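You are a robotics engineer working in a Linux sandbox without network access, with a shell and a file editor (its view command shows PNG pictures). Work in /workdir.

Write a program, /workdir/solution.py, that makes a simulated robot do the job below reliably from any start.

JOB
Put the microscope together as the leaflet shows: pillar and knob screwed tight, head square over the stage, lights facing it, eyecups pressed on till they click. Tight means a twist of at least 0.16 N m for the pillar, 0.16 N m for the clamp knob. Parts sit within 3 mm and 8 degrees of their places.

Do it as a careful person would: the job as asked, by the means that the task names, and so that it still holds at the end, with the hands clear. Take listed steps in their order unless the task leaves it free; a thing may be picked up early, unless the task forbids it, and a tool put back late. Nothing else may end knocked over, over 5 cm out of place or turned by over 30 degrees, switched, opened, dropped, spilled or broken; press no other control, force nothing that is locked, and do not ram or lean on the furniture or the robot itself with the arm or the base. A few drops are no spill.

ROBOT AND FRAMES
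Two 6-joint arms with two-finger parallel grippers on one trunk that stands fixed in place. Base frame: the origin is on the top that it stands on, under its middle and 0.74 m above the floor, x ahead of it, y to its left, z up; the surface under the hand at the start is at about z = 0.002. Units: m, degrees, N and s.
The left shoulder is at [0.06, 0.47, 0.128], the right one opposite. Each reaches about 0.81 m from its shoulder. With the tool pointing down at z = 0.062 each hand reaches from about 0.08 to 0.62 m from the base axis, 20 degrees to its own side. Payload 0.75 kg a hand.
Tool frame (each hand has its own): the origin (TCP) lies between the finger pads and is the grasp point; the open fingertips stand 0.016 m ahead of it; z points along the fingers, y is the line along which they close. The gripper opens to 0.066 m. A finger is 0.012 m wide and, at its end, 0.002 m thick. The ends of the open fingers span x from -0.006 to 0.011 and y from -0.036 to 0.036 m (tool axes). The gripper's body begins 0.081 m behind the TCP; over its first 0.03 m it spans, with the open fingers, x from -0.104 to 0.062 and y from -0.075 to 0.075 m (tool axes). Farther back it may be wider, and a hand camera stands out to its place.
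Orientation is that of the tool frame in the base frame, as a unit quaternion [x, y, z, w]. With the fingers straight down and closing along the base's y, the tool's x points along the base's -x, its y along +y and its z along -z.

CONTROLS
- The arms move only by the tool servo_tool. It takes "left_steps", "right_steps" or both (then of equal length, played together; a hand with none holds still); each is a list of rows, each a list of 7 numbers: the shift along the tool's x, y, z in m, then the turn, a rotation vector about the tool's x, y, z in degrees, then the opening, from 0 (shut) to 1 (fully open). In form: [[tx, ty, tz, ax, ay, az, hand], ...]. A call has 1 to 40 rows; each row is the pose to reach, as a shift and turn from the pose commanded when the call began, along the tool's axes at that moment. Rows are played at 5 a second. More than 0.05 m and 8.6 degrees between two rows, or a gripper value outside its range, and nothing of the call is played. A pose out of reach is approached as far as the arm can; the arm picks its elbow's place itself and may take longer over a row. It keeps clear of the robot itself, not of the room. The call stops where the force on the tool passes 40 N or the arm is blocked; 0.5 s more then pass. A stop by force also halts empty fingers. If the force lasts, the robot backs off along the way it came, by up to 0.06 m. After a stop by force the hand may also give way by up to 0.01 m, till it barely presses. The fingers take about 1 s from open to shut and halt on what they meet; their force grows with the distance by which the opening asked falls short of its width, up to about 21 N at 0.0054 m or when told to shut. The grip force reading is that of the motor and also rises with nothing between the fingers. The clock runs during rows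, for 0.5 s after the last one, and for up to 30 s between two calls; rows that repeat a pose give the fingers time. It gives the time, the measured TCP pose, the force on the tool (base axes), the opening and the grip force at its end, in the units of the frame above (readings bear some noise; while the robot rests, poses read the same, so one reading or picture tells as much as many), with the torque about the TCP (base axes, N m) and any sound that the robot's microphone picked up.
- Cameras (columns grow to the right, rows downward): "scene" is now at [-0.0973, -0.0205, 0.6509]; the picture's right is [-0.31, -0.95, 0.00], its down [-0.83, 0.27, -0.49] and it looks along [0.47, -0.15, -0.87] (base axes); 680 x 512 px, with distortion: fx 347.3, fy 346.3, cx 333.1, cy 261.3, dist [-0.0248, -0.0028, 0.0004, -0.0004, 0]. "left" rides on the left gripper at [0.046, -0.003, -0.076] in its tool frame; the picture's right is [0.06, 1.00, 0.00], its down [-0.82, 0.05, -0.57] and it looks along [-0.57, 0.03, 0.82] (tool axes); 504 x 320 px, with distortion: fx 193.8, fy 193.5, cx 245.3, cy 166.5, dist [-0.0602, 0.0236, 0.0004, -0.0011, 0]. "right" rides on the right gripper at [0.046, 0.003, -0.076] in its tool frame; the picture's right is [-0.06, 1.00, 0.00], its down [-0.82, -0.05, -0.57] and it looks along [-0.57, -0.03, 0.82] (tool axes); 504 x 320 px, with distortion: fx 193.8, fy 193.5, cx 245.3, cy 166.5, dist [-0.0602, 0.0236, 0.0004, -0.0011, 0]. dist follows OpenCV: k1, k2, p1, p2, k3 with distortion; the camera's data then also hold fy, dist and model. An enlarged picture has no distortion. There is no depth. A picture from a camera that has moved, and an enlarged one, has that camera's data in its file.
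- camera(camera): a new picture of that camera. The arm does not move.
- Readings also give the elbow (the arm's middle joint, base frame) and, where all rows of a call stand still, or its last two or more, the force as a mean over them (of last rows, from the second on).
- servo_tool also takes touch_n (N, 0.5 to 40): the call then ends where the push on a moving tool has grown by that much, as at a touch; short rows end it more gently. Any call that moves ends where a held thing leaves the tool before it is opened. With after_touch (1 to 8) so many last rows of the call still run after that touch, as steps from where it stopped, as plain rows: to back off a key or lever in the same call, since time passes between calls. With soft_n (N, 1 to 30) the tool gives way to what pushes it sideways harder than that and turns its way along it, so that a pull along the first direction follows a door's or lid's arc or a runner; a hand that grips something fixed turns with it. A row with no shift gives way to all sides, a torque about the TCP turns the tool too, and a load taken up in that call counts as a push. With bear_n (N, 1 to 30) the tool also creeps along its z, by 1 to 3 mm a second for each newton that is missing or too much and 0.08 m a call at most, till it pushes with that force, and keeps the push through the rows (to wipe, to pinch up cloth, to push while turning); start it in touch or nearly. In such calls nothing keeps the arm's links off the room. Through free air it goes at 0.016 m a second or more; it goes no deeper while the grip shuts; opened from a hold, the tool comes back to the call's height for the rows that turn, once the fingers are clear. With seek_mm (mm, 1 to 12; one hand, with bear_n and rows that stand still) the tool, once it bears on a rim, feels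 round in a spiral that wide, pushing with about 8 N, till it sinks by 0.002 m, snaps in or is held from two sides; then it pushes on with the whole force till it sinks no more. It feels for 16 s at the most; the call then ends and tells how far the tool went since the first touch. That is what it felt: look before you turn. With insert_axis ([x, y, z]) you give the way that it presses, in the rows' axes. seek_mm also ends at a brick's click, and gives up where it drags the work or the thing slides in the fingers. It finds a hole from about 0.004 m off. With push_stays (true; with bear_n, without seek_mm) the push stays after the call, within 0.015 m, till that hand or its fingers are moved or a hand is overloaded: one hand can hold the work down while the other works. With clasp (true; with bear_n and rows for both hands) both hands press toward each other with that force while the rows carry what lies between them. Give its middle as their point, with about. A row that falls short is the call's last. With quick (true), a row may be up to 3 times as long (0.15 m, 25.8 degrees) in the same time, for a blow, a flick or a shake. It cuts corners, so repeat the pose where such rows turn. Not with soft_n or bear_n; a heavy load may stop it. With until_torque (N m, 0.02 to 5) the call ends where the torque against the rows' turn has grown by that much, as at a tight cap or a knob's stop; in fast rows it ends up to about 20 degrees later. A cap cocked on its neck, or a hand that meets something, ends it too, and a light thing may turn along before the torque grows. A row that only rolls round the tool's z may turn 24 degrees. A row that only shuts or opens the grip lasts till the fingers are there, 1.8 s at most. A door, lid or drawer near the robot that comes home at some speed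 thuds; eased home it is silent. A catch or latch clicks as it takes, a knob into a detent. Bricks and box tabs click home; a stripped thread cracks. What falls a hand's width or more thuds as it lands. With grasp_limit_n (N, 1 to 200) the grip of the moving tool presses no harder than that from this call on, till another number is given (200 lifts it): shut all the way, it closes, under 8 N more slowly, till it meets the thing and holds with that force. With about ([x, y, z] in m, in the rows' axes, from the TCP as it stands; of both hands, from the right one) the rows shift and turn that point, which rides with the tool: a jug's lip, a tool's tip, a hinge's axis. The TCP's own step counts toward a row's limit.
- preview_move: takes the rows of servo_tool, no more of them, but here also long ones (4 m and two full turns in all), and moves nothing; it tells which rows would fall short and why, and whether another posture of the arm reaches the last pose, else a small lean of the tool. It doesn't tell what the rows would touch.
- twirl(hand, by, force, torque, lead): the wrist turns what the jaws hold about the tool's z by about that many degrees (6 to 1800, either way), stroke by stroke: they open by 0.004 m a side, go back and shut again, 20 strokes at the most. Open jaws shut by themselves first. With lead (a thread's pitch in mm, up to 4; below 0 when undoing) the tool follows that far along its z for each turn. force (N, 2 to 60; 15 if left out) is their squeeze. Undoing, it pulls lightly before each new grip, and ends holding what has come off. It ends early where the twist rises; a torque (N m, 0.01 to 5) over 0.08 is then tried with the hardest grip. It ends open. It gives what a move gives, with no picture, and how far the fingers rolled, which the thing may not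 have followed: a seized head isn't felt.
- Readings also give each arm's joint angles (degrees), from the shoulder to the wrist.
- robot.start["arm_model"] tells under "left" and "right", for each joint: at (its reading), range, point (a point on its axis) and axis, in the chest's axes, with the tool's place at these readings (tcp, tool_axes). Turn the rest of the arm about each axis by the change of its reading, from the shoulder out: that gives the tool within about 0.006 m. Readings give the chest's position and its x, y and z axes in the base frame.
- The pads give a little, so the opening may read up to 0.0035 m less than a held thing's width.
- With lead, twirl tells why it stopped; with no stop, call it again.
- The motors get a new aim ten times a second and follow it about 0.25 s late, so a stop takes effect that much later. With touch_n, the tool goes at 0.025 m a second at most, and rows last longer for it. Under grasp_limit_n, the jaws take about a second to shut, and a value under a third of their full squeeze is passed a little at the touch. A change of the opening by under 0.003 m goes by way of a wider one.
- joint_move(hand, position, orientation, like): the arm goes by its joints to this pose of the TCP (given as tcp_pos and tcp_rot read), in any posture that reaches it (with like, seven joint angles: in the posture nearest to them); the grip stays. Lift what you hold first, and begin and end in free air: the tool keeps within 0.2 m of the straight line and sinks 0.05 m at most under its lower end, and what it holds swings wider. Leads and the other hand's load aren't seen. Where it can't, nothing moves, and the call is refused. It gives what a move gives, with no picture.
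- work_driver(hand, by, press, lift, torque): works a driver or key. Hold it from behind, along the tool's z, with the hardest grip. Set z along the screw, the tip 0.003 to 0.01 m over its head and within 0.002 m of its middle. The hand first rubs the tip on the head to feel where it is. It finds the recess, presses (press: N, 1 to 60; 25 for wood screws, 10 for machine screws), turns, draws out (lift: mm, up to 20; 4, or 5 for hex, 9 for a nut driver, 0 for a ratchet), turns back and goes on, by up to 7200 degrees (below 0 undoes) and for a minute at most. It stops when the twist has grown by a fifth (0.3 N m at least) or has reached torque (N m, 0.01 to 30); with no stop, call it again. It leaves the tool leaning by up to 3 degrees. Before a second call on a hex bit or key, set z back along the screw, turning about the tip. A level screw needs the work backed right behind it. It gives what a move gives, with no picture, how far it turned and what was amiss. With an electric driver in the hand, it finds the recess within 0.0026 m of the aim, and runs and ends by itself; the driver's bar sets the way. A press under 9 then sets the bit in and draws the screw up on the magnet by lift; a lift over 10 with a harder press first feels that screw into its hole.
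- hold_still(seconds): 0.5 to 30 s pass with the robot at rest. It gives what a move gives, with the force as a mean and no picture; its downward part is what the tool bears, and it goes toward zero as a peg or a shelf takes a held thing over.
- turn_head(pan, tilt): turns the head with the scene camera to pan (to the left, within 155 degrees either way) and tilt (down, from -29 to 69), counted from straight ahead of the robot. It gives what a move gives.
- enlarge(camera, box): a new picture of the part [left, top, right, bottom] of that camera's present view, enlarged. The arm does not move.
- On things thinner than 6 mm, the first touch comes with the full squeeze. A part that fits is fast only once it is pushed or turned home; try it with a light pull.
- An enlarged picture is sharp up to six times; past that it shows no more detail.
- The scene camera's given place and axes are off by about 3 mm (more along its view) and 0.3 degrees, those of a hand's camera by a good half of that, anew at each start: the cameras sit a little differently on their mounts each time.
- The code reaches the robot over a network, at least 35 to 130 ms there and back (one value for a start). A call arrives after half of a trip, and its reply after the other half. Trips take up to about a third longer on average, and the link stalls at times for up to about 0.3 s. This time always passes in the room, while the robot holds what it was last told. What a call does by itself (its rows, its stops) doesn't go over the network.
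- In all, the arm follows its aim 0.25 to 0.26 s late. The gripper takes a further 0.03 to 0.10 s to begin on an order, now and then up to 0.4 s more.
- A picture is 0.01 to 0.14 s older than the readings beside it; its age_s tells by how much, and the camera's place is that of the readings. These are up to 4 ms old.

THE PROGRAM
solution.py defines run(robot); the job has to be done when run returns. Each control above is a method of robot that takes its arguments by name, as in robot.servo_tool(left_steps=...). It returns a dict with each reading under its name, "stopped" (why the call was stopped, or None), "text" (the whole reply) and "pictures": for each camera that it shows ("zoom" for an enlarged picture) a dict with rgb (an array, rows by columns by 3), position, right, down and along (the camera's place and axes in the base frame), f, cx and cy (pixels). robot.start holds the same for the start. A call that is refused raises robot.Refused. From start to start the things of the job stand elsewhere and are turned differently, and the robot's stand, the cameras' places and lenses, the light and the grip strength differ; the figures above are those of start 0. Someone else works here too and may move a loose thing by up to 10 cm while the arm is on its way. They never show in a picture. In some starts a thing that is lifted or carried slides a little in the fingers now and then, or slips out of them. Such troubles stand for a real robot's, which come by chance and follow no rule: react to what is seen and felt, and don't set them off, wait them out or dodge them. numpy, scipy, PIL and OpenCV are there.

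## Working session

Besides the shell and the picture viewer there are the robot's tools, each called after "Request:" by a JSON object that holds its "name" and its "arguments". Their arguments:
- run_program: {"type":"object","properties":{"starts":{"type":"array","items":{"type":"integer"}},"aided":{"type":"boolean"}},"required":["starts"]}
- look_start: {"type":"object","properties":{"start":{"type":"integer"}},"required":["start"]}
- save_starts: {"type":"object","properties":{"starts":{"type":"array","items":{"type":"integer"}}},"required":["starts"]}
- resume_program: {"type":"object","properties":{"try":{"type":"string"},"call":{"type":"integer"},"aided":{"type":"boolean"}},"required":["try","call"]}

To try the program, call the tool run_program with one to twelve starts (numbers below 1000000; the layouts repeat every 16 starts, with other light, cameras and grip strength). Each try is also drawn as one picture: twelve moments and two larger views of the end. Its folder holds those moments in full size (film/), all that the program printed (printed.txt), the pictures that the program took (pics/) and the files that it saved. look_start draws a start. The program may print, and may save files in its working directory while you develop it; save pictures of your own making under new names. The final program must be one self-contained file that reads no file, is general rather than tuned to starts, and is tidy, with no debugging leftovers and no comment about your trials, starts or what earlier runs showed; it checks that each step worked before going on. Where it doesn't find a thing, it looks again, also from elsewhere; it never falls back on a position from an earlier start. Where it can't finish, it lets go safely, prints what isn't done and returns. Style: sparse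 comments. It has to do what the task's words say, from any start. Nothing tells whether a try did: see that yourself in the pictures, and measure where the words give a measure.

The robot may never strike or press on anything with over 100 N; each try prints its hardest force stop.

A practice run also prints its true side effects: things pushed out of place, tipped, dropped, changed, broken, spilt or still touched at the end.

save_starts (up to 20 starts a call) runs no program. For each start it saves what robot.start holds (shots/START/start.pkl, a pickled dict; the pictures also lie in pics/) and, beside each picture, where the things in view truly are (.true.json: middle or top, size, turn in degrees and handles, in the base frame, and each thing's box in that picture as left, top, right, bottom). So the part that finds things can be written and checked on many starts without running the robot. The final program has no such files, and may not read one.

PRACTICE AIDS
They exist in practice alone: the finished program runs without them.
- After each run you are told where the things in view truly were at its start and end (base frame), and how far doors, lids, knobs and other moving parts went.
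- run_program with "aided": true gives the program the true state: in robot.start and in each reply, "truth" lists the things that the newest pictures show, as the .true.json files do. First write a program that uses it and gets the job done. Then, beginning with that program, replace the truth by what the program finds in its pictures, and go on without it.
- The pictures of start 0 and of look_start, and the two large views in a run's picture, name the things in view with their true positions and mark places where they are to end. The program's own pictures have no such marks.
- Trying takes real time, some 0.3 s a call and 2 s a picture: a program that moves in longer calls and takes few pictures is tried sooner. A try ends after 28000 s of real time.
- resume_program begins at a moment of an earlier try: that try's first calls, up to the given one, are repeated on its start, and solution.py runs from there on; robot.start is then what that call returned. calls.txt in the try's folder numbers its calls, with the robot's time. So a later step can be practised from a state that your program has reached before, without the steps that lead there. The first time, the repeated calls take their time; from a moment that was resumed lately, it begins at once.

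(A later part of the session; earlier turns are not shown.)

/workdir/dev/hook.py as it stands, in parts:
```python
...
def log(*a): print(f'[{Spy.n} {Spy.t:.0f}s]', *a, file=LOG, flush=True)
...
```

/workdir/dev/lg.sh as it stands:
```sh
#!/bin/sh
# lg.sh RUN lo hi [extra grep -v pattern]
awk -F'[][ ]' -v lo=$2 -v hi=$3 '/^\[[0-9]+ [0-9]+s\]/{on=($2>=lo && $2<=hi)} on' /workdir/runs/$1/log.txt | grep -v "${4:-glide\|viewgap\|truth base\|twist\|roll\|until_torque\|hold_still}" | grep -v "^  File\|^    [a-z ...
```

Request:
{"name": "run_program", "arguments": {"starts": [17,64,66,67,68,69,70,71,72,73,74,76]}}

```text
start 17: the program ran to its end; ended at 1138 s after 854 calls; force stops 0; side effects: none; picture: runs/033_start17/film.png
truly, at the start (base frame, m): microscope base middle [0.297, -0.187, 0.019], turned 91.0 degrees; gooseneck light middle [0.348, -0.005, 0.009], turned 14.0 degrees; gooseneck light middle [0.308, 0.096, 0.008], turned 72.0 degrees; stage plate middle [0.097, -0.048, 0.004], turned 169.0 degrees; focus bracket middle [0.447, -0.479, 0.025], turned -55.0 degrees; microscope head middle [0.214, -0.362, 0.054], turned -3.0 degrees; eyepiece middle [0.453, -0.154, 0.022], turned -67.0 degrees; eyepiece middle [0.41, -0.298, 0.022], turned -154.0 degrees; pillar middle [0.086, -0.066, 0.082], turned -10.0 degrees; clamp knob middle [0.385, 0.044, 0.014], turned -95.0 degrees; eyecup middle [0.456, -0.369, 0.012], turned 153.0 degrees; eyecup middle [0.446, 0.037, 0.012], turned 147.0 degrees; peg rack middle [0.353, -0.055, 0.013], turned -91.0 degrees; phone camera middle [0.354, 0.175, 0.016], turned -90.0 degrees; earphone jack middle [0.308, 0.175, 0.016], turned -90.0 degrees; sim card middle [0.26, 0.187, 0.013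], turned -90.0 degrees
truly, at the end (base frame, m): microscope base middle [0.296, -0.188, 0.019], turned 92.0 degrees; gooseneck light middle [0.333, -0.232, 0.057], turned 88.0 degrees; gooseneck light middle [0.33, -0.142, 0.057], turned -89.0 degrees; stage plate middle [0.331, -0.187, 0.025], turned -92.0 degrees; focus bracket middle [0.29, -0.192, 0.141], turned 87.0 degrees; microscope head middle [0.145, -0.287, 0.028], turned 147.0 degrees; eyepiece middle [0.453, -0.154, 0.022], turned -67.0 degrees; eyepiece middle [0.41, -0.298, 0.022], turned -154.0 degrees; pillar middle [0.234, -0.19, 0.098], turned 156.0 degrees; clamp knob middle [0.234, -0.19, 0.176], turned 143.0 degrees; eyecup middle [0.456, -0.369, 0.012], turned 153.0 degrees; eyecup middle [0.446, 0.037, 0.012], turned 147.0 degrees; keypad middle [0.308, 0.54, 0.015], turned -87.0 degrees; black patch lead middle [0.336, -0.635, 0.003]; torch module middle [0.26, 0.313, 0.016], turned -90.0 degrees; earpiece middle [0.354, 0.311, 0.015], turned -90.0 degrees
Setback: the plate is not where it was.
Setback: injected drop.
Setback: the knob was missed.
Setback: the knob is not where it was.
Setback: the knob does not go in.
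Setback: the knob is not where it was.
Setback: injected drop.
Setback: the head cannot be taken.
Setback: the head cannot be taken.
Setback: the head cannot be taken.
Setback: the head cannot be taken.
Setback: the head cannot be taken.
Setback: the head cannot be taken.
Setback: the head cannot be taken.
Setback: the head cannot be taken.
Not fitted: head, eyepiece, eyepiece, eyecup, eyecup.

start 64: the program ran to its end; ended at 985 s after 450 calls; force stops 0; side effects: ms lamp0 is still touched; picture: runs/033_start64/film.png
truly, at the start (base frame, m): microscope base middle [0.345, -0.195, 0.019], turned -90.0 degrees; gooseneck light middle [0.256, -0.064, 0.011], turned 39.0 degrees; gooseneck light middle [0.307, -0.017, 0.015], turned 171.0 degrees; stage plate middle [0.093, -0.092, 0.004], turned 170.0 degrees; focus bracket middle [0.333, -0.456, 0.025], turned 123.0 degrees; microscope head middle [0.15, -0.322, 0.052], turned 162.0 degrees; eyepiece middle [0.456, -0.302, 0.022], turned 15.0 degrees; eyepiece middle [0.56, -0.412, 0.022], turned 26.0 degrees; pillar middle [0.299, -0.092, 0.076], turned -88.0 degrees; clamp knob middle [0.371, 0.036, 0.014], turned -83.0 degrees; eyecup middle [0.447, 0.041, 0.012], turned -33.0 degrees; eyecup middle [0.238, 0.095, 0.012], turned -125.0 degrees; keypad middle [0.308, 0.54, 0.015], turned -87.0 degrees; back cover middle [0.452, 0.34, 0.008], turned -2.0 degrees; earpiece middle [0.354, 0.311, 0.015], turned -90.0 degrees; leaflet middle [0.631, 0.42, 0.135], turned -90.0 degrees
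truly, at the end (base frame, m): microscope base middle [0.345, -0.195, 0.019], turned -90.0 degrees; gooseneck light middle [0.297, -0.568, 0.283], turned 67.0 degrees; gooseneck light middle [0.31, -0.15, 0.057], turned -90.0 degrees; stage plate middle [0.31, -0.195, 0.025], turned 87.0 degrees; focus bracket middle [0.333, -0.456, 0.025], turned 123.0 degrees; microscope head middle [0.15, -0.322, 0.052], turned 162.0 degrees; eyepiece middle [0.456, -0.302, 0.022], turned 15.0 degrees; eyepiece middle [0.56, -0.412, 0.022], turned 26.0 degrees; pillar middle [0.119, -0.147, 0.074], turned -124.0 degrees; clamp knob middle [0.371, 0.036, 0.014], turned -83.0 degrees; eyecup middle [0.447, 0.041, 0.012], turned -33.0 degrees; eyecup middle [0.238, 0.095, 0.012], turned -125.0 degrees; torch module middle [0.26, 0.313, 0.016], turned -90.0 degrees; black patch lead middle [0.336, -0.635, 0.003]; earpiece middle [0.354, 0.311, 0.015], turned -90.0 degrees; round loudspeaker middle [0.308, 0.269, 0.016], turned -90.0 degrees
Setback: the base is not where it was.
Setback: the right arm was stopped: stopped in row 2 (right hand): the arm was blocked (hand on something outside); the commanded pose is now the measured one.
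Setback: there is no place for the light.
Setback: there is no place for the light.
Setback: there is no place for the light.
Setback: there is no place for the light.
Setback: there is no place for the light.
Setback: there is no place for the light.
Setback: there is no place for the light.
Setback: there is no place for the light.
Setback: there is no place for the light.
Setback: there is no place for the light.
Setback: there is no place for the light.
Setback: there is no place for the light.
Setback: there is no place for the light.
While leaving: there is no place for the light.
Not fitted: light, pillar, bracket, knob, head, eyepiece, eyepiece, eyecup, eyecup.

start 66: the program ran to its end; ended at 678 s after 546 calls; force stops 0; side effects: none; picture: runs/033_start66/film.png
truly, at the start (base frame, m): microscope base middle [0.252, -0.19, 0.019], turned -88.0 degrees; gooseneck light middle [0.39, 0.076, 0.009], turned 50.0 degrees; gooseneck light middle [0.49, 0.093, 0.009], turned -2.0 degrees; stage plate middle [0.253, 0.077, 0.006], turned -7.0 degrees; focus bracket middle [0.297, -0.47, 0.025], turned 73.0 degrees; microscope head middle [0.331, -0.36, 0.054], turned 20.0 degrees; eyepiece middle [0.415, -0.03, 0.022], turned 61.0 degrees; eyepiece middle [0.226, -0.361, 0.022], turned 126.0 degrees; pillar middle [0.347, 0.141, 0.076], turned 72.0 degrees; clamp knob middle [0.079, -0.234, 0.012], turned 140.0 degrees; eyecup middle [0.357, -0.074, 0.012], turned -84.0 degrees; eyecup middle [0.078, -0.164, 0.01], turned 20.0 degrees; leaflet middle [0.531, 0.42, 0.135], turned -90.0 degrees; leaflet middle [0.518, -0.287, 0.135], turned -89.0 degrees; back cover middle [0.352, 0.34, 0.008], turned -2.0 degrees; earpiece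 middle [0.254, 0.311, 0.015], turned -90.0 degrees
truly, at the end (base frame, m): microscope base middle [0.252, -0.19, 0.019], turned -88.0 degrees; gooseneck light middle [0.215, -0.146, 0.057], turned -88.0 degrees; gooseneck light middle [0.218, -0.237, 0.057], turned 93.0 degrees; stage plate middle [0.217, -0.191, 0.025], turned -21.0 degrees; focus bracket middle [0.321, -0.576, 0.033], turned 86.0 degrees; microscope head middle [0.331, -0.36, 0.054], turned 20.0 degrees; eyepiece middle [0.415, -0.03, 0.022], turned 61.0 degrees; eyepiece middle [0.226, -0.361, 0.022], turned 126.0 degrees; pillar middle [0.314, -0.188, 0.098], turned -111.0 degrees; clamp knob middle [0.079, -0.234, 0.012], turned 140.0 degrees; eyecup middle [0.357, -0.074, 0.012], turned -84.0 degrees; eyecup middle [0.078, -0.164, 0.01], turned 20.0 degrees; black patch lead middle [0.236, -0.636, 0.002]; black banana plug middle [0.359, -0.617, 0.006], turned -91.0 degrees; earpiece middle [0.254, 0.311, 0.015], turned -90.0 degrees; microphone middle [0.208, 0.315, 0.014], turned -90.0 degrees
Setback: injected drop.
Setback: the base is not where it was.
Setback: injected drop.
Setback: the right arm has no clear way.
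Setback: the right arm has no clear way.
Setback: the right arm has no clear way.
Setback: the right arm has no clear way.
Setback: the right arm has no clear way.
Setback: the right arm has no clear way.
Setback: the right arm has no clear way.
Setback: the right arm has no clear way.
Setback: the right arm has no clear way.
Setback: the right arm has no clear way.
Setback: the right arm has no clear way.
Setback: the right arm has no clear way.
Not fitted: bracket, knob, head, eyepiece, eyepiece, eyecup, eyecup.

start 67: the program ran to its end; ended at 729 s after 556 calls; force stops 0; side effects: none; picture: runs/033_start67/film.png
truly, at the start (base frame, m): microscope base middle [0.345, -0.174, 0.019], turned -92.0 degrees; gooseneck light middle [0.219, -0.364, 0.008], turned 165.0 degrees; gooseneck light middle [0.429, -0.028, 0.009], turned 99.0 degrees; stage plate middle [0.181, 0.063, 0.005], turned -176.0 degrees; focus bracket middle [0.429, -0.439, 0.025], turned -22.0 degrees; microscope head middle [0.314, -0.31, 0.054], turned -1.0 degrees; eyepiece middle [0.468, -0.317, 0.022], turned 40.0 degrees; eyepiece middle [0.404, -0.308, 0.022], turned -171.0 degrees; pillar middle [0.191, -0.194, 0.074], turned 172.0 degrees; clamp knob middle [0.501, -0.057, 0.014], turned 179.0 degrees; eyecup middle [0.49, -0.199, 0.012], turned -54.0 degrees; eyecup middle [0.433, 0.04, 0.012], turned 5.0 degrees; peg rack middle [0.335, -0.045, 0.013], turned -90.0 degrees; phone camera middle [0.354, 0.175, 0.016], turned -90.0 degrees; earphone jack middle [0.308, 0.175, 0.016], turned -90.0 degrees; sim card middle [0.26, 0.187, 0.013], turned -90.0 degrees
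truly, at the end (base frame, m): microscope base middle [0.345, -0.175, 0.019], turned -93.0 degrees; gooseneck light middle [0.311, -0.128, 0.057], turned -97.0 degrees; gooseneck light middle [0.308, -0.219, 0.057], turned 85.0 degrees; stage plate middle [0.31, -0.174, 0.025], turned -105.0 degrees; focus bracket middle [0.351, -0.175, 0.141], turned -93.0 degrees; microscope head middle [0.314, -0.31, 0.054], turned -1.0 degrees; eyepiece middle [0.468, -0.317, 0.022], turned 40.0 degrees; eyepiece middle [0.404, -0.308, 0.022], turned -171.0 degrees; pillar middle [0.407, -0.178, 0.098], turned -76.0 degrees; clamp knob middle [0.453, -0.167, 0.017], turned -92.0 degrees; eyecup middle [0.491, -0.2, 0.012], turned -54.0 degrees; eyecup middle [0.433, 0.04, 0.012], turned 5.0 degrees; keypad middle [0.308, 0.54, 0.015], turned -87.0 degrees; black patch lead middle [0.336, -0.635, 0.003]; torch module middle [0.26, 0.313, 0.016], turned -90.0 degrees; microphone middle [0.308, 0.315, 0.014], turned -90.0 degrees
Setback: injected drop.
Setback: the knob is not where it was.
Setback: injected drop.
Setback: the knob cannot be taken.
Setback: the knob cannot be taken.
Setback: the knob cannot be taken.
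Setback: the knob cannot be taken.
Setback: the knob cannot be taken.
Setback: the knob cannot be taken.
Setback: the knob cannot be taken.
Setback: the knob cannot be taken.
Setback: the knob cannot be taken.
Setback: the knob cannot be taken.
Setback: the knob cannot be taken.
Setback: the knob cannot be taken.
Not fitted: knob, head, eyepiece, eyepiece, eyecup, eyecup.

start 68: the program ran to its end; ended at 415 s after 345 calls; force stops 0; side effects: ms lamp0 is still touched; picture: runs/033_start68/film.png
truly, at the start (base frame, m): microscope base middle [0.216, -0.178, 0.018], turned -100.0 degrees; gooseneck light middle [0.415, -0.123, 0.01], turned -17.0 degrees; gooseneck light middle [0.198, -0.039, 0.008], turned -135.0 degrees; stage plate middle [0.378, -0.188, 0.006], turned 159.0 degrees; focus bracket middle [0.256, -0.45, 0.025], turned 131.0 degrees; microscope head middle [0.463, -0.332, 0.054], turned -131.0 degrees; eyepiece middle [0.183, -0.298, 0.02], turned 175.0 degrees; eyepiece middle [0.487, -0.457, 0.022], turned 96.0 degrees; pillar middle [0.493, -0.139, 0.076], turned -168.0 degrees; clamp knob middle [0.327, 0.038, 0.014], turned -30.0 degrees; eyecup middle [0.432, 0.113, 0.012], turned -119.0 degrees; eyecup middle [0.374, -0.11, 0.012], turned 0.0 degrees; keypad middle [0.308, 0.54, 0.015], turned -87.0 degrees; back cover middle [0.452, 0.34, 0.008], turned -2.0 degrees; leaflet middle [0.631, 0.42, 0.135], turned -90.0 degrees; earpiece middle [0.354, 0.311, 0.015], turned -90.0 degrees
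truly, at the end (base frame, m): microscope base middle [0.216, -0.178, 0.018], turned -100.0 degrees; gooseneck light middle [0.286, -0.572, 0.277], turned -117.0 degrees; gooseneck light middle [0.173, -0.217, 0.055], turned 80.0 degrees; stage plate middle [0.182, -0.172, 0.024], turned -102.0 degrees; focus bracket middle [0.256, -0.45, 0.025], turned 131.0 degrees; microscope head middle [0.463, -0.332, 0.054], turned -131.0 degrees; eyepiece middle [0.183, -0.298, 0.02], turned 175.0 degrees; eyepiece middle [0.487, -0.457, 0.022], turned 96.0 degrees; pillar middle [0.493, -0.139, 0.076], turned -168.0 degrees; clamp knob middle [0.327, 0.038, 0.014], turned -30.0 degrees; eyecup middle [0.432, 0.113, 0.012], turned -119.0 degrees; eyecup middle [0.374, -0.11, 0.012], turned 0.0 degrees; keypad middle [0.308, 0.54, 0.015], turned -87.0 degrees; black patch lead middle [0.336, -0.635, 0.003]; torch module middle [0.26, 0.313, 0.016], turned -90.0 degrees; earpiece middle [0.354, 0.311, 0.015], turned -90.0 degrees
Setback: injected drop.
Setback: the right arm has no straight way.
Setback: there is no place for the light.
Setback: there is no place for the light.
Setback: there is no place for the light.
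Setback: there is no place for the light.
Setback: there is no place for the light.
Setback: there is no place for the light.
Setback: there is no place for the light.
Setback: there is no place for the light.
Setback: there is no place for the light.
Setback: there is no place for the light.
Setback: there is no place for the light.
Setback: there is no place for the light.
Setback: there is no place for the light.
While leaving: there is no place for the light.
Not fitted: light, pillar, bracket, knob, head, eyepiece, eyepiece, eyecup, eyecup.

start 69: the program ran to its end; ended at 1083 s after 765 calls; force stops 0; side effects: none; picture: runs/033_start69/film.png
truly, at the start (base frame, m): microscope base middle [0.176, -0.2, 0.018], turned 79.0 degrees; gooseneck light middle [0.329, -0.092, 0.014], turned 122.0 degrees; gooseneck light middle [0.232, -0.07, 0.02], turned 76.0 degrees; stage plate middle [0.395, 0.047, 0.006], turned 66.0 degrees; focus bracket middle [0.397, -0.434, 0.025], turned 91.0 degrees; microscope head middle [0.37, -0.55, 0.052], turned -1.0 degrees; eyepiece middle [0.252, -0.34, 0.022], turned -149.0 degrees; eyepiece middle [0.352, -0.207, 0.022], turned -37.0 degrees; pillar middle [0.307, -0.365, 0.076], turned -14.0 degrees; clamp knob middle [0.298, 0.1, 0.014], turned 68.0 degrees; eyecup middle [0.216, 0.095, 0.011], turned -43.0 degrees; eyecup middle [0.461, -0.338, 0.012], turned -107.0 degrees; keypad middle [0.308, 0.54, 0.015], turned -87.0 degrees; leaflet middle [0.631, 0.42, 0.135], turned -90.0 degrees; back cover middle [0.452, 0.34, 0.008], turned -2.0 degrees; earpiece middle [0.354, 0.311, 0.015], turned -90.0 degrees
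truly, at the end (base frame, m): microscope base middle [0.174, -0.201, 0.018], turned 81.0 degrees; gooseneck light middle [0.201, -0.252, 0.056], turned 79.0 degrees; gooseneck light middle [0.215, -0.162, 0.056], turned -99.0 degrees; stage plate middle [0.208, -0.207, 0.025], turned 123.0 degrees; focus bracket middle [0.166, -0.201, 0.14], turned 80.0 degrees; microscope head middle [0.206, -0.208, 0.159], turned 79.0 degrees; eyepiece middle [0.201, -0.238, 0.211], turned -133.0 degrees; eyepiece middle [0.212, -0.178, 0.211], turned -61.0 degrees; pillar middle [0.112, -0.191, 0.096], turned -138.0 degrees; clamp knob middle [0.111, -0.191, 0.174], turned -105.0 degrees; eyecup middle [0.201, -0.238, 0.234], turned -76.0 degrees; eyecup middle [0.212, -0.178, 0.234], turned -103.0 degrees; keypad middle [0.308, 0.54, 0.015], turned -87.0 degrees; black patch lead middle [0.336, -0.635, 0.003]; torch module middle [0.26, 0.313, 0.016], turned -90.0 degrees; earpiece middle [0.354, 0.311, 0.015], turned -90.0 degrees
Setback: the base is not where it was.
Setback: injected drop.
Setback: the eyepiece is not where it was.
The microscope is put together.

start 70: the program ran to its end; ended at 511 s after 342 calls; force stops 1, the hardest at 42 N; side effects: kp jack on the floor; kp jack was pushed out of place; picture: runs/033_start70/film.png
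truly, at the start (base frame, m): microscope base middle [0.203, -0.191, 0.018], turned -101.0 degrees; gooseneck light middle [0.393, -0.047, 0.02], turned 158.0 degrees; gooseneck light middle [0.265, 0.021, 0.009], turned 109.0 degrees; stage plate middle [0.155, -0.035, 0.004], turned 26.0 degrees; focus bracket middle [0.245, -0.376, 0.025], turned -109.0 degrees; microscope head middle [0.404, -0.3, 0.054], turned 1.0 degrees; eyepiece middle [0.487, -0.079, 0.022], turned -30.0 degrees; eyepiece middle [0.462, -0.422, 0.022], turned 24.0 degrees; pillar middle [0.463, 0.189, 0.017], turned -177.0 degrees; clamp knob middle [0.278, 0.095, 0.014], turned -51.0 degrees; eyecup middle [0.391, 0.075, 0.012], turned -163.0 degrees; eyecup middle [0.392, -0.121, 0.012], turned 6.0 degrees; peg rack middle [0.336, -0.041, 0.013], turned -88.0 degrees; phone camera middle [0.354, 0.175, 0.016], turned -90.0 degrees; earphone jack middle [0.308, 0.175, 0.016], turned -90.0 degrees; sim card middle [0.26, 0.187, 0.013], turned -90.0 degrees
truly, at the end (base frame, m): microscope base middle [0.203, -0.192, 0.018], turned -101.0 degrees; gooseneck light middle [0.159, -0.229, 0.055], turned 80.0 degrees; gooseneck light middle [0.177, -0.14, 0.055], turned -100.0 degrees; stage plate middle [0.168, -0.185, 0.024], turned 16.0 degrees; focus bracket middle [0.245, -0.376, 0.025], turned -109.0 degrees; microscope head middle [0.404, -0.3, 0.054], turned 1.0 degrees; eyepiece middle [0.462, -0.422, 0.022], turned 24.0 degrees; pillar middle [0.175, 0.035, 0.074], turned 172.0 degrees; clamp knob middle [0.278, 0.095, 0.014], turned -51.0 degrees; eyecup middle [0.391, 0.075, 0.012], turned -163.0 degrees; eyecup middle [0.391, -0.122, 0.012], turned 7.0 degrees; peg rack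 middle [0.336, -0.041, 0.013], turned -88.0 degrees; sim card middle [0.26, 0.188, 0.013], turned -90.0 degrees; phone camera middle [0.354, 0.176, 0.016], turned -90.0 degrees; vibration motor middle [0.308, 0.22, 0.015], turned -90.0 degrees; aerial middle [0.26, 0.252, 0.015], turned -90.0 degrees
Setback: the right arm was stopped: stopped in row 8 (right hand): the held thing left the tool; the commanded pose is now the measured one.
Setback: the pillar was missed.
Setback: injected drop.
Setback: the left arm has no clear way.
Setback: the left arm has no clear way.
Setback: the left arm has no clear way.
Setback: the left arm has no clear way.
Setback: the left arm has no clear way.
Setback: the left arm has no clear way.
Setback: the left arm has no clear way.
Setback: the left arm has no clear way.
Setback: the left arm has no clear way.
Setback: the left arm has no clear way.
Setback: the left arm has no clear way.
Setback: the left arm has no clear way.
While leaving: the left arm has no clear way.
Not fitted: pillar, bracket, knob, head, eyepiece, eyepiece, eyecup, eyecup.

start 71: the program ran to its end; ended at 936 s after 727 calls; force stops 0; side effects: none; picture: runs/033_start71/film.png
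truly, at the start (base frame, m): microscope base middle [0.345, -0.195, 0.019], turned -90.0 degrees; gooseneck light middle [0.311, 0.098, 0.013], turned 177.0 degrees; gooseneck light middle [0.245, 0.191, 0.01], turned 38.0 degrees; stage plate middle [0.281, 0.099, 0.006], turned -105.0 degrees; focus bracket middle [0.385, -0.46, 0.025], turned 96.0 degrees; microscope head middle [0.301, -0.35, 0.054], turned -141.0 degrees; eyepiece middle [0.405, 0.034, 0.022], turned 10.0 degrees; eyepiece middle [0.491, -0.231, 0.022], turned -103.0 degrees; pillar middle [0.428, -0.085, 0.076], turned -117.0 degrees; clamp knob middle [0.135, 0.075, 0.012], turned 171.0 degrees; eyecup middle [0.466, -0.002, 0.012], turned -15.0 degrees; eyecup middle [0.395, 0.109, 0.011], turned 41.0 degrees; phone camera middle [0.361, 0.204, 0.016], turned -93.0 degrees; earphone jack middle [0.315, 0.206, 0.016], turned -93.0 degrees; sim card middle [0.268, 0.221, 0.013], turned -93.0 degrees; small shield can middle [0.363, 0.246, 0.012], turned -93.0 degrees
truly, at the end (base frame, m): microscope base middle [0.345, -0.196, 0.019], turned -91.0 degrees; gooseneck light middle [0.311, -0.151, 0.057], turned -91.0 degrees; gooseneck light middle [0.31, -0.241, 0.057], turned 88.0 degrees; stage plate middle [0.31, -0.196, 0.025], turned 55.0 degrees; focus bracket middle [0.352, -0.196, 0.141], turned -91.0 degrees; microscope head middle [0.301, -0.35, 0.054], turned -141.0 degrees; eyepiece middle [0.405, 0.034, 0.022], turned 10.0 degrees; eyepiece middle [0.491, -0.231, 0.022], turned -103.0 degrees; pillar middle [0.407, -0.197, 0.098], turned 45.0 degrees; clamp knob middle [0.436, -0.466, 0.019], turned 59.0 degrees; eyecup middle [0.466, -0.002, 0.012], turned -15.0 degrees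; eyecup middle [0.395, 0.109, 0.011], turned 41.0 degrees; torch module middle [0.275, 0.347, 0.016], turned -93.0 degrees; keypad middle [0.308, 0.54, 0.015], turned -87.0 degrees; black patch lead middle [0.336, -0.635, 0.003]; round loudspeaker middle [0.321, 0.301, 0.016], turned -93.0 degrees
Setback: injected drop.
Setback: injected drop.
Setback: the knob was missed.
Setback: the knob is not where it was.
Setback: the knob was missed.
Setback: the knob was missed.
Setback: the right arm has no straight way.
Setback: the knob is not where it was.
Setback: the knob is not where it was.
Setback: the knob is not where it was.
Setback: the knob is not where it was.
Setback: the knob is not where it was.
Setback: the knob is not where it was.
Setback: the knob is not where it was.
Setback: the knob is not where it was.
Not fitted: knob, head, eyepiece, eyepiece, eyecup, eyecup.

start 72: the program ran to its end; ended at 1328 s after 1075 calls; force stops 0; side effects: none; picture: runs/033_start72/film.png
truly, at the start (base frame, m): microscope base middle [0.295, -0.167, 0.019], turned 91.0 degrees; gooseneck light middle [0.483, -0.142, 0.009], turned -88.0 degrees; gooseneck light middle [0.169, 0.108, 0.007], turned 165.0 degrees; stage plate middle [0.322, 0.062, 0.006], turned -179.0 degrees; focus bracket middle [0.24, -0.337, 0.025], turned -79.0 degrees; microscope head middle [0.433, -0.312, 0.054], turned -5.0 degrees; eyepiece middle [0.425, -0.382, 0.022], turned 112.0 degrees; eyepiece middle [0.396, -0.479, 0.022], turned 2.0 degrees; pillar middle [0.235, 0.123, 0.017], turned -31.0 degrees; clamp knob middle [0.446, 0.014, 0.014], turned 63.0 degrees; eyecup middle [0.443, 0.123, 0.012], turned 8.0 degrees; eyecup middle [0.439, -0.193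, 0.012], turned -143.0 degrees; peg rack middle [0.251, -0.039, 0.013], turned -97.0 degrees; phone camera middle [0.354, 0.177, 0.016], turned -90.0 degrees; sim card middle [0.251, 0.196, 0.011], turned -73.0 degrees; earphone jack middle [0.307, 0.21, 0.009], turned -48.0 degrees
truly, at the end (base frame, m): microscope base middle [0.294, -0.169, 0.019], turned 91.0 degrees; gooseneck light middle [0.329, -0.122, 0.057], turned -85.0 degrees; gooseneck light middle [0.331, -0.213, 0.057], turned 92.0 degrees; stage plate middle [0.329, -0.167, 0.025], turned -130.0 degrees; focus bracket middle [0.288, -0.173, 0.141], turned 87.0 degrees; microscope head middle [0.384, -0.397, 0.03], turned -51.0 degrees; eyepiece middle [0.136, 0.095, 0.015], turned -121.0 degrees; eyepiece middle [0.101, -0.258, 0.02], turned 45.0 degrees; pillar middle [0.232, -0.17, 0.098], turned 8.0 degrees; clamp knob middle [0.232, -0.17, 0.176], turned -132.0 degrees; eyecup middle [0.443, 0.123, 0.012], turned 8.0 degrees; eyecup middle [0.239, -0.339, 0.012], turned 180.0 degrees; torch module middle [0.26, 0.315, 0.016], turned -90.0 degrees; black patch lead middle [0.336, -0.635, 0.003]; earpiece middle [0.354, 0.312, 0.015], turned -90.0 degrees; round loudspeaker middle [0.308, 0.271, 0.016], turned -90.0 degrees
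Setback: injected drop.
Setback: injected drop.
Setback: injected drop.
Setback: no way was found to bring the head to its place.
Setback: no way was found to bring the head to its place.
Setback: no way was found to bring the head to its place.
Setback: no way was found to bring the head to its place.
Setback: no way was found to bring the head to its place.
Setback: no way was found to bring the head to its place.
Setback: no way was found to bring the head to its place.
Setback: no way was found to bring the head to its place.
Setback: no way was found to bring the head to its place.
Setback: no way was found to bring the head to its place.
Setback: no way was found to bring the head to its place.
Setback: no way was found to bring the head to its place.
Not fitted: head, eyepiece, eyepiece, eyecup, eyecup.

start 73: the program ran to its end; ended at 1367 s after 843 calls; force stops 0; side effects: none; picture: runs/033_start73/film.png
truly, at the start (base frame, m): microscope base middle [0.31, -0.181, 0.019], turned -100.0 degrees; gooseneck light middle [0.216, 0.007, 0.009], turned -58.0 degrees; gooseneck light middle [0.5, -0.018, 0.01], turned -14.0 degrees; stage plate middle [0.131, 0.005, 0.004], turned -110.0 degrees; focus bracket middle [0.381, -0.435, 0.025], turned 75.0 degrees; microscope head middle [0.172, -0.342, 0.052], turned -20.0 degrees; eyepiece middle [0.22, -0.431, 0.022], turned -146.0 degrees; eyepiece middle [0.275, -0.34, 0.022], turned 31.0 degrees; pillar middle [0.458, 0.046, 0.076], turned 157.0 degrees; clamp knob middle [0.339, 0.044, 0.014], turned 161.0 degrees; eyecup middle [0.337, -0.307, 0.012], turned -101.0 degrees; eyecup middle [0.476, -0.304, 0.012], turned -156.0 degrees; peg rack middle [0.299, -0.052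, 0.013], turned -91.0 degrees; earphone jack middle [0.308, 0.175, 0.016], turned -90.0 degrees; phone camera middle [0.354, 0.175, 0.016], turned -90.0 degrees; sim card middle [0.26, 0.187, 0.013], turned -90.0 degrees
truly, at the end (base frame, m): microscope base middle [0.311, -0.184, 0.019], turned -103.0 degrees; gooseneck light middle [0.287, -0.133, 0.057], turned -103.0 degrees; gooseneck light middle [0.267, -0.221, 0.057], turned 79.0 degrees; stage plate middle [0.277, -0.177, 0.025], turned -115.0 degrees; focus bracket middle [0.332, -0.159, 0.141], turned -135.0 degrees; microscope head middle [0.296, -0.307, 0.031], turned 37.0 degrees; eyepiece middle [0.22, -0.431, 0.022], turned -146.0 degrees; eyepiece middle [0.18, -0.34, 0.015], turned 65.0 degrees; pillar middle [0.371, -0.198, 0.098], turned -84.0 degrees; clamp knob middle [0.371, -0.198, 0.176], turned -141.0 degrees; eyecup middle [0.346, -0.291, 0.019], turned -104.0 degrees; eyecup middle [0.476, -0.304, 0.012], turned -156.0 degrees; keypad middle [0.308, 0.54, 0.015], turned -87.0 degrees; black patch lead middle [0.336, -0.635, 0.003]; torch module middle [0.26, 0.313, 0.016], turned -90.0 degrees; display middle [0.308, 0.62, 0.015], turned -94.0 degrees
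Setback: the base is not where it was.
Setback: the bracket is not where it was.
Setback: the right arm was stopped: stopped in row 9 (right hand): the held thing left the tool; the commanded pose is now the measured one.
Setback: the head is not where it was.
Setback: the bracket is not where it was.
Setback: the bracket is not where it was.
Setback: the bracket is not where it was.
Setback: the bracket is not where it was.
Setback: the bracket is not where it was.
Setback: the bracket is not where it was.
Setback: the bracket is not where it was.
Setback: the bracket is not where it was.
Setback: the bracket is not where it was.
Setback: the bracket is not where it was.
Setback: the bracket is not where it was.
Not fitted: bracket, head, eyepiece, eyepiece, eyecup, eyecup.

start 74: the program ran to its end; ended at 613 s after 501 calls; force stops 0; side effects: none; picture: runs/033_start74/film.png
truly, at the start (base frame, m): microscope base middle [0.345, -0.195, 0.019], turned -90.0 degrees; gooseneck light middle [0.259, -0.106, 0.017], turned -106.0 degrees; gooseneck light middle [0.482, 0.004, 0.009], turned -120.0 degrees; stage plate middle [0.132, 0.021, 0.004], turned 66.0 degrees; focus bracket middle [0.341, -0.486, 0.025], turned 88.0 degrees; microscope head middle [0.315, -0.37, 0.054], turned 178.0 degrees; eyepiece middle [0.432, -0.314, 0.022], turned -7.0 degrees; eyepiece middle [0.442, -0.415, 0.022], turned 133.0 degrees; pillar middle [0.184, -0.143, 0.074], turned -46.0 degrees; clamp knob middle [0.197, 0.106, 0.012], turned 163.0 degrees; eyecup middle [0.425, 0.051, 0.012], turned -129.0 degrees; eyecup middle [0.256, 0.024, 0.012], turned -74.0 degrees; peg rack middle [0.35, -0.056, 0.013], turned -96.0 degrees; earphone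 jack middle [0.308, 0.175, 0.016], turned -90.0 degrees; phone camera middle [0.354, 0.175, 0.016], turned -90.0 degrees; sim card middle [0.26, 0.187, 0.013], turned -90.0 degrees
truly, at the end (base frame, m): microscope base middle [0.345, -0.195, 0.019], turned -90.0 degrees; gooseneck light middle [0.31, -0.241, 0.057], turned 91.0 degrees; gooseneck light middle [0.31, -0.149, 0.057], turned -90.0 degrees; stage plate middle [0.31, -0.195, 0.025], turned -19.0 degrees; focus bracket middle [0.341, -0.486, 0.025], turned 88.0 degrees; microscope head middle [0.315, -0.37, 0.054], turned 178.0 degrees; eyepiece middle [0.432, -0.314, 0.022], turned -7.0 degrees; eyepiece middle [0.442, -0.415, 0.022], turned 133.0 degrees; pillar middle [0.094, -0.199, 0.015], turned -121.0 degrees; clamp knob middle [0.197, 0.106, 0.012], turned 163.0 degrees; eyecup middle [0.425, 0.051, 0.012], turned -129.0 degrees; eyecup middle [0.256, 0.024, 0.012], turned -74.0 degrees; keypad middle [0.308, 0.54, 0.015], turned -87.0 degrees; torch module middle [0.26, 0.313, 0.016], turned -90.0 degrees; microphone middle [0.308, 0.315, 0.014], turned -90.0 degrees; black patch lead middle [0.336, -0.635, 0.003]
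Setback: injected drop.
Setback: injected drop.
Setback: injected drop.
Setback: the pillar cannot be taken.
Setback: the pillar cannot be taken.
Setback: the pillar cannot be taken.
Setback: the pillar cannot be taken.
Setback: the pillar cannot be taken.
Setback: the pillar cannot be taken.
Setback: the pillar cannot be taken.
Setback: the pillar cannot be taken.
Setback: the pillar cannot be taken.
Setback: the pillar cannot be taken.
Setback: the pillar cannot be taken.
Setback: the pillar cannot be taken.
Not fitted: pillar, bracket, knob, head, eyepiece, eyepiece, eyecup, eyecup.

start 76: the program ran to its end; ended at 212 s after 149 calls; force stops 0; side effects: none; picture: runs/033_start76/film.png
truly, at the start (base frame, m): microscope base middle [0.307, -0.237, 0.019], turned -86.0 degrees; gooseneck light middle [0.154, 0.028, 0.01], turned 48.0 degrees; gooseneck light middle [0.128, -0.177, 0.012], turned 105.0 degrees; stage plate middle [0.108, -0.18, 0.004], turned 108.0 degrees; focus bracket middle [0.284, -0.518, 0.025], turned -98.0 degrees; microscope head middle [0.187, -0.367, 0.054], turned 41.0 degrees; eyepiece middle [0.426, -0.396, 0.022], turned 134.0 degrees; eyepiece middle [0.34, -0.41, 0.022], turned -58.0 degrees; pillar middle [0.426, -0.108, 0.076], turned -140.0 degrees; clamp knob middle [0.158, -0.082, 0.013], turned -100.0 degrees; eyecup middle [0.235, 0.014, 0.012], turned 20.0 degrees; eyecup middle [0.387, -0.001, 0.012], turned -23.0 degrees; leaflet middle [0.581, 0.37, 0.135], turned -90.0 degrees; front shell middle [0.402, 0.62, 0.006], turned -4.0 degrees; back cover middle [0.402, 0.29, 0.008], turned -2.0 degrees; ribbed parts mat middle [0.258, 0.57, 0.008], turned -90.0 degrees
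truly, at the end (base frame, m): microscope base middle [0.307, -0.237, 0.019], turned -86.0 degrees; gooseneck light middle [0.154, 0.028, 0.01], turned 48.0 degrees; gooseneck light middle [0.459, -0.496, 0.01], turned 83.0 degrees; stage plate middle [0.272, -0.24, 0.025], turned 89.0 degrees; focus bracket middle [0.284, -0.518, 0.025], turned -98.0 degrees; microscope head middle [0.187, -0.367, 0.054], turned 41.0 degrees; eyepiece middle [0.426, -0.396, 0.022], turned 134.0 degrees; eyepiece middle [0.34, -0.41, 0.022], turned -58.0 degrees; pillar middle [0.426, -0.108, 0.076], turned -140.0 degrees; clamp knob middle [0.158, -0.082, 0.013], turned -100.0 degrees; eyecup middle [0.235, 0.014, 0.012], turned 20.0 degrees; eyecup middle [0.387, -0.001, 0.012], turned -23.0 degrees; black banana plug middle [0.409, -0.663, 0.005], turned -90.0 degrees; black banana plug middle [0.409, -0.707, 0.005], turned -90.0 degrees; keypad middle [0.258, 0.49, 0.015], turned -87.0 degrees; red banana plug middle [0.409, -0.771, 0.005], turned -90.0 degrees
Setback: the base is not where it was.
Setback: the right arm has no clear way.
Setback: the right arm has no clear way.
Setback: the right arm has no clear way.
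Setback: the right arm has no clear way.
Setback: the right arm has no clear way.
Setback: the right arm has no clear way.
Setback: the right arm has no clear way.
Setback: the right arm has no clear way.
Setback: the right arm has no clear way.
Setback: the right arm has no clear way.
Setback: the right arm has no clear way.
Setback: the right arm has no clear way.
Setback: the right arm has no clear way.
Setback: the right arm has no clear way.
While leaving: the right arm has no clear way.
Not fitted: light, light, pillar, bracket, knob, head, eyepiece, eyepiece, eyecup, eyecup.
```

```bash
cd /workdir
W=210 dev/lg.sh 033_start76 50 90 | head -30; echo; W=210 dev/lg.sh 033_start64 120 260 | grep -v "look" | head -24
```

```text
[52 85s]   find_side turned 23 up [-0.  1.  0.] lowest 0.4
[52 85s]   look r hand [0.6 0.  0. ] [-0.  -0.1  0.2] | light q=0.96 [-0.4 -0.6  1.4] [24.5  6.4 -1.3]
[52 85s] set_down None 
[52 85s] ==== STEP plate
[52 85s] plan plate at [ 108.7 -182.8    5.1] cost 2.32 direct True right lean 15.0 depth 3.0 open 66 q [ 72.6   9.  123.1  10.6  59.6  39.2] -> [ 41.6  11.2 114.6   7.4  67.9  29.9] end [ 273.9 -242.7   22.7] 
[58 94s]   look r hand [0.1 0.3 2.1] [ 0.  -0.2 -0.4] | plate q=0.99 [-0.1 -0.3 -0.1] [-0.2  0.2 -0. ]
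[61 96s]   look r hand [-0.9 -0.   0. ] [-0.1  0.1 -0.1] | plate q=0.99 [ 0.  -0.1 -0.2] [-0.1  0.1  0. ]
[66 102s] pick plate width 58.4 of 59.6 
[73 108s]   look r hand [ 1.2 -0.3 -2.1] [ 0.1 -0.4  0. ] | plate q=0.93 [0.9 0.1 1.2] [-0.3  1.2 -0.2] | base q=0.89 [ 0.1 -0.1  0. ] [ 0.  0. -0.]
[77 111s]   look r hand [-0.4 -0.4 -0.1] [ 0.  -0.1 -0. ] | plate q=0.90 [ 0.  -0.   0.1] [-0.2 -0.3 -0.1] | base q=0.88 [ 0.1 -0.1  0. ] [ 0.  0. -0.]
[77 111s]   before lower: in hand [-1.5  0.1 19.9] [14.4 -0.5]
[81 118s]     > servo_tool {'bear_n': 5} F [-0.09, -0.74, 6.93] Tq [0.16, 0.1, 0.03] w 0.0584 | 
[82 119s]     > servo_tool {'bear_n': 5} F [0.56, -0.19, 7.17] Tq [0.12, -0.08, 0.01] w 0.0584 | 
[82 119s] lower -2.0 
[88 123s]   look r hand [0.  0.5 0.4] [-0.2 -0.1  0.1] | plate q=0.95 [ 0.1 -0.7 -0.7] [ 0.2 -0.7  0.7] | base q=0.79 [-0.1  0.3  0. ] [0. 0. 0.]
[88 123s] fasten ('plate', array([ 0.7, -0.5, -2.7]), array([0.5, 0. ]), []) 
[88 123s] INJECT base belief moved
[88 123s] ==== STEP light
[88 123s] plan light at [ 460.1 -500.     7.6] cost 6.39 direct True right lean -60.0 depth 4.5 open 32 q [-4.3 38.2 78.6 -1.1 95.1 -1.1] -> [ 91.9   3.5 150.5 -74.1  66.6 148.6] end [ 232.1 -275.2   23.8] cpu 

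[120 212s]   find_side turned 33 up [-0.  1.  0.] lowest 1.3
[120 212s] set_down None cpu 3
[120 212s] ==== STEP light
[120 212s] plan light at [ 121.  -139.5    8.4] cost 6.75 direct False right lean -60.0 depth 4.5 open 32 q [ 74.7  25.8 101.3   3.6  83.4  11.6] -> [   9.7   10.4  139.9   77.    62.  -143.3] end [ 311.4 -243.
[134 243s] pick light width 14.5 of 15.6 
[144 256s]   before lower: in hand [19.9  0.1 22.3] [-60.6  -0.5]
[148 265s]     > servo_tool {'bear_n': 5} F [-0.43, -3.24, 7.75] Tq [-0.07, 0.0, 0.07] w 0.0145 | 
[148 265s] lower -1.0 
[154 269s] ==== STEP light
[154 269s] plan light at [ 301.6 -242.9   55.4] cost 1.66 direct True right lean -22.5 depth 7.0 open 32 q [ 53.4  -1.9 130.1 -30.2  42.1  74.1] -> [ 45.9   9.6 114.1  20.7  43.  -58.3] end [ 310.3 -135.    23.
[166 293s] pick light width 14.4 of 15.6 cpu 3
[171 299s]   find_slip light False [0. 0. 0.] [0. 0. 0.]
[175 313s]   before lower: in hand [ 9.1 -0.  34. ] [-22.4  -0.4]
[178 321s]     > servo_tool {'bear_n': 5} F [-0.45, -1.1, 6.6] Tq [0.01, 0.06, -0.06] w 0.0144 | 
[178 321s] lower 7.5 
[188 330s]   before lower: in hand [ 9.1 -0.1 34. ] [-22.3  -0.3]
[193 341s]     > servo_tool {'bear_n': 5} F [-0.82, -0.44, 7.68] Tq [-0.12, 0.11, 0.05] w 0.0144 | 
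[193 341s] lower -0.4 
[199 345s] fasten ('light', array([ 0.4,  0.4, -0.4]), array([0.3, 0.4]), []) 
[199 345s] ==== STEP light
[199 345s] aside pillar at [298.9 -85.9  74.8] right lean 7.5 depth 13.0 open 46 q [58.  27.1 78.6 -1.8 82.7  7.6] -> [ 75.7   3.7 113.3   4.5  67.9  59.2] end [ 120. -140.    2.] cpu 4
[211 366s] pick pillar width 29.2 of 30.0 cpu 4
[217 370s]   find_slip pillar False [0. 0. 0.] [0. 0. 0.]
[217 370s]   before lower: in hand [-9.9  0.6 86.2] [ 5.8 -0.7]
```

```bash
cd /workdir; cat > dev/tb.sh <<'E'
#!/bin/sh
# tb.sh RUN pattern [lines before] : the first such setback with its traceback
grep -v "glide\|twist\|roll\|until_torque\|^    [a-z^~]\|^ *$\|^  *[~^]" /workdir/runs/$1/log.txt | grep -m1 -B${3:-5} -A${4:-4} "RECOVER.*$2" | sed 's/File ".*", //' | cut -c1-${W:-190}
E
chmod +x dev/tb.sh; dev/tb.sh 033_start76 "no clear" 7; echo; dev/tb.sh 033_start64 blocked 8; echo; dev/tb.sh 033_start68 "no straight" 6; echo; dev/tb.sh 033_start66 "no clear" 4; echo;  dev/tb.sh 033_start70 "no clear" 4; grep -v glide runs/033_start70/log.txt | grep -m1 -B8 -A3 "hardest" | cut -c1-220
```

```text
[88 123s] plan light at [ 460.1 -500.     7.6] cost 6.39 direct True right lean -60.0 depth 4.5 open 32 q [-4.3 38.2 78.6 -1.1 95.1 -1.1] -> [ 91.9   3.5 150.5 -74.1  66.6 148.6] end [ 232.1
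[91 142s] RECOVER Lost('the base is not where it was') 
  line 1752, in pick
  line 1738, in approach
  line 1519, in watch
[92 143s]     > hold_still {'seconds': 0.5} F [1.43, 0.16, 1.83] Tq [0.0, 0.07, -0.03] w 0.0321 | 
[96 148s]     > hold_still {'seconds': 0.5} F [-9.02, 0.82, -0.8] Tq [0.01, -0.07, 0.07] w 0.0321 | 
[96 148s] RECOVER Trouble('the right arm has no clear way') 
  line 2400, in carry
  line 1437, in carry
  line 1311, in route
[97 150s]     > hold_still {'seconds': 0.5} F [-7.94, 0.54, -0.63] Tq [0.04, -0.1, 0.06] w 0.0321 | 

[227 389s] aside light at [256.4 -58.2  10. ] right lean -90 depth 2.5 open 26 q [ 67.7  28.   90.4  -0.8  61.8 119.3] -> [  0.8  20.1 103.2  -1.9  62.5  10.9] end [ 445.  -463.2   12.7] cpu
[232 417s]   look r hand [ 0.8  1.4 -1.3] [ 0.  -0.1 -0. ] | light q=0.81 [ 0.3  0.  -0.3] [-0.4  0.8  0.3]
[235 420s]   look r hand [-0.3 -0.3 -0.2] [-0.1 -0.1  0.1] | light q=0.86 [0.1 0.  0. ] [ 0.2 -0.1  0. ]
[238 427s] pick light width 9.3 of 9.5 cpu 5
[246 436s]   find_side turned -45 up [-0.6  0.8  0. ] lowest 12.1
[246 436s]   find_slip light False [0. 0. 0.] [0. 0. 0.]
[246 436s]   look r hand [ 1.2 -0.5  0.4] [-0.  -0.2 -0.1] | light q=0.72 [-1.5 -0.1  4.6] [44.9 -3.5  1.1]
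[251 449s]     > servo_tool {} F [-1.4, 0.4, -0.6] Tq [-0.08, -0.07, -0.01] w 0.0088 | stops so far: 1 / stopped in row 2 (right hand): the arm was blocked (hand on something outside); the c
[251 449s] RECOVER Trouble('the right arm was stopped: stopped in row 2 (right hand): the arm was blocked (hand on something outside); the commanded pose is now the measured one') 
  line 974, in follow
[252 450s]     > hold_still {'seconds': 0.5} F [-1.58, 0.84, -0.17] Tq [-0.1, -0.07, -0.01] w 0.0088 | stops so far: 1
[253 451s]     > servo_tool {} F [-0.1, 0.7, -2.3] Tq [-0.06, 0.02, 0.09] w 0.0088 | stops so far: 1
[254 454s]     > servo_tool {} F [-0.1, 0.3, -4.1] Tq [0.0, -0.08, 0.01] w 0.0088 | stops so far: 1

[128 204s] aside light at [ 406.2 -124.     7.5] right lean -127.5 depth 2.5 open 32 q [ 35.5  19.7 115.8  61.4  24.5 -93.7] -> [  69.5   42.5   73.3   42.6   61.4 -100.4] end [143.5  73.8  
[133 221s]   look r hand [-2.1  0.4 -1.1] [ 0.3 -0.   0.3] | light q=0.87 [-0.3  0.   0.9] [-0.5 -0.2  0. ]
[136 224s]   look r hand [-0.3  0.2 -0.5] [-0. -0.  0.] | light q=0.87 [-0.1 -0.   0.1] [-0.  -0.  -0.1]
[139 229s] pick light width 14.4 of 15.6 
[145 234s]   find_side turned 90 up [-1.   0.1  0. ] lowest 8.4
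[145 234s]   look r hand [1.3 2.  1.4] [ 0.3 -0.  -0.2] | light q=0.90 [-0.   0.  -0.1] [-71.4  -0.6  55.4]
[145 234s] RECOVER Trouble('the right arm has no straight way') 
  line 1017, in settle
[146 237s]     > hold_still {'seconds': 0.5} F [0.66, 0.46, 1.79] Tq [-0.08, -0.02, 0.0] w 0.0144 | 
[149 242s]     > hold_still {'seconds': 0.5} F [0.03, 0.41, -3.22] Tq [0.07, 0.01, 0.02] w 0.0144 | 
[161 249s] review missing [] 

[386 580s]     > hold_still {'seconds': 0.5} F [-2.07, -1.47, -1.67] Tq [-0.07, 0.02, 0.07] w 0.0001 | 
[390 585s]     > hold_still {'seconds': 0.5} F [0.6, -0.43, -2.4] Tq [0.06, -0.04, 0.08] w 0.0474 | 
[402 591s] review missing [] cpu 17
[402 591s] ==== STEP bracket
[403 591s] RECOVER Trouble('the right arm has no clear way') 
  line 2400, in carry
  line 1437, in carry
  line 1311, in route
[404 612s]     > hold_still {'seconds': 0.5} F [-0.78, 0.44, -0.49] Tq [0.0, -0.05, 0.03] w 0.0474 | 

[298 455s]   look l hand [-1.4 -0.4  2.1] [-0.1 -0.2 -0. ] | pillar q=0.92 [-1.8 -0.9 -0.2] [ 0.1  0.6 -0. ]
[298 455s] set_down None cpu 5
[298 455s] ==== STEP pillar
[298 455s] plan pillar at [179.4  38.4  68.5] cost 0.40 direct True right lean 0.0 depth 13.0 open 46 q [78.  37.5 62.6 -3.9 79.9 13.9] -> [ 54.4   1.  112.2  -4.6  66.8  32. ] end [ 265.2 -
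[298 455s] RECOVER Trouble('the left arm has no clear way') 
  line 2400, in carry
  line 1437, in carry
  line 1311, in route
[299 458s]     > hold_still {'seconds': 0.5} F [-0.02, -0.04, -0.22] Tq [0.01, -0.03, 0.01] w 0.0313 | stops so far: 1, the hardest at 42 N
[183 318s]   look r hand [ 0.3 -0.1  0.3] [ 0. -0. -0.] | light q=0.92 [-0.2  0.2  0.5] [0.3 0.  0.4] | base q=0.87 [-0.1 -0.1  0. ] [ 0. -0. -0.]
[183 318s] fasten ('light', array([-0.2, -0.3, -1. ]), array([0.6, 0.4]), []) 
[183 318s] ==== STEP pillar
[189 331s]   look l hand [ 1.2  0.6 -2.4] [-0.2  0.1 -0.3] | pillar q=0.96 [-0.4  0.3  0.3] [-1.2 13.8 -0.2]
[189 331s] inspect None 
[189 331s] plan pillar at [463.6 192.7  16.6] cost 5.32 direct False left lean -52.5 depth 13.0 open 46 q [-21.3  27.9 101.9 -48.8  45.8 -76.8] -> [-60.   47.7  58.4 -42.9 102.6 123.8] end [180.   0.   2.] 
[195 341s]   look l hand [ 0.4  1.4 -0.6] [ 0.4 -0.2  0. ] | pillar q=0.98 [-0.4 -0.2  0.1] [-0.3  0.6 -0.2]
[198 343s]   look l hand [-0.5 -0.2  0.3] [ 0.1 -0.  -0.1] | pillar q=0.96 [ 0.6  0.  -0.6] [0.3 0.2 0.3]
[207 354s]     > servo_tool {} F [-3.85, 6.42, 38.56] Tq [-0.06, -0.01, 0.0] w 0.0333 | stops so far: 1, the hardest at 42 N / stopped in row 1 (left hand): the force on the tool passed its limit at 42 N (the readings ar
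[207 354s] RECOVER Lost('the pillar was missed') 
  File "solution.py", line 2160, in fill
    self.pick(part, move)
```

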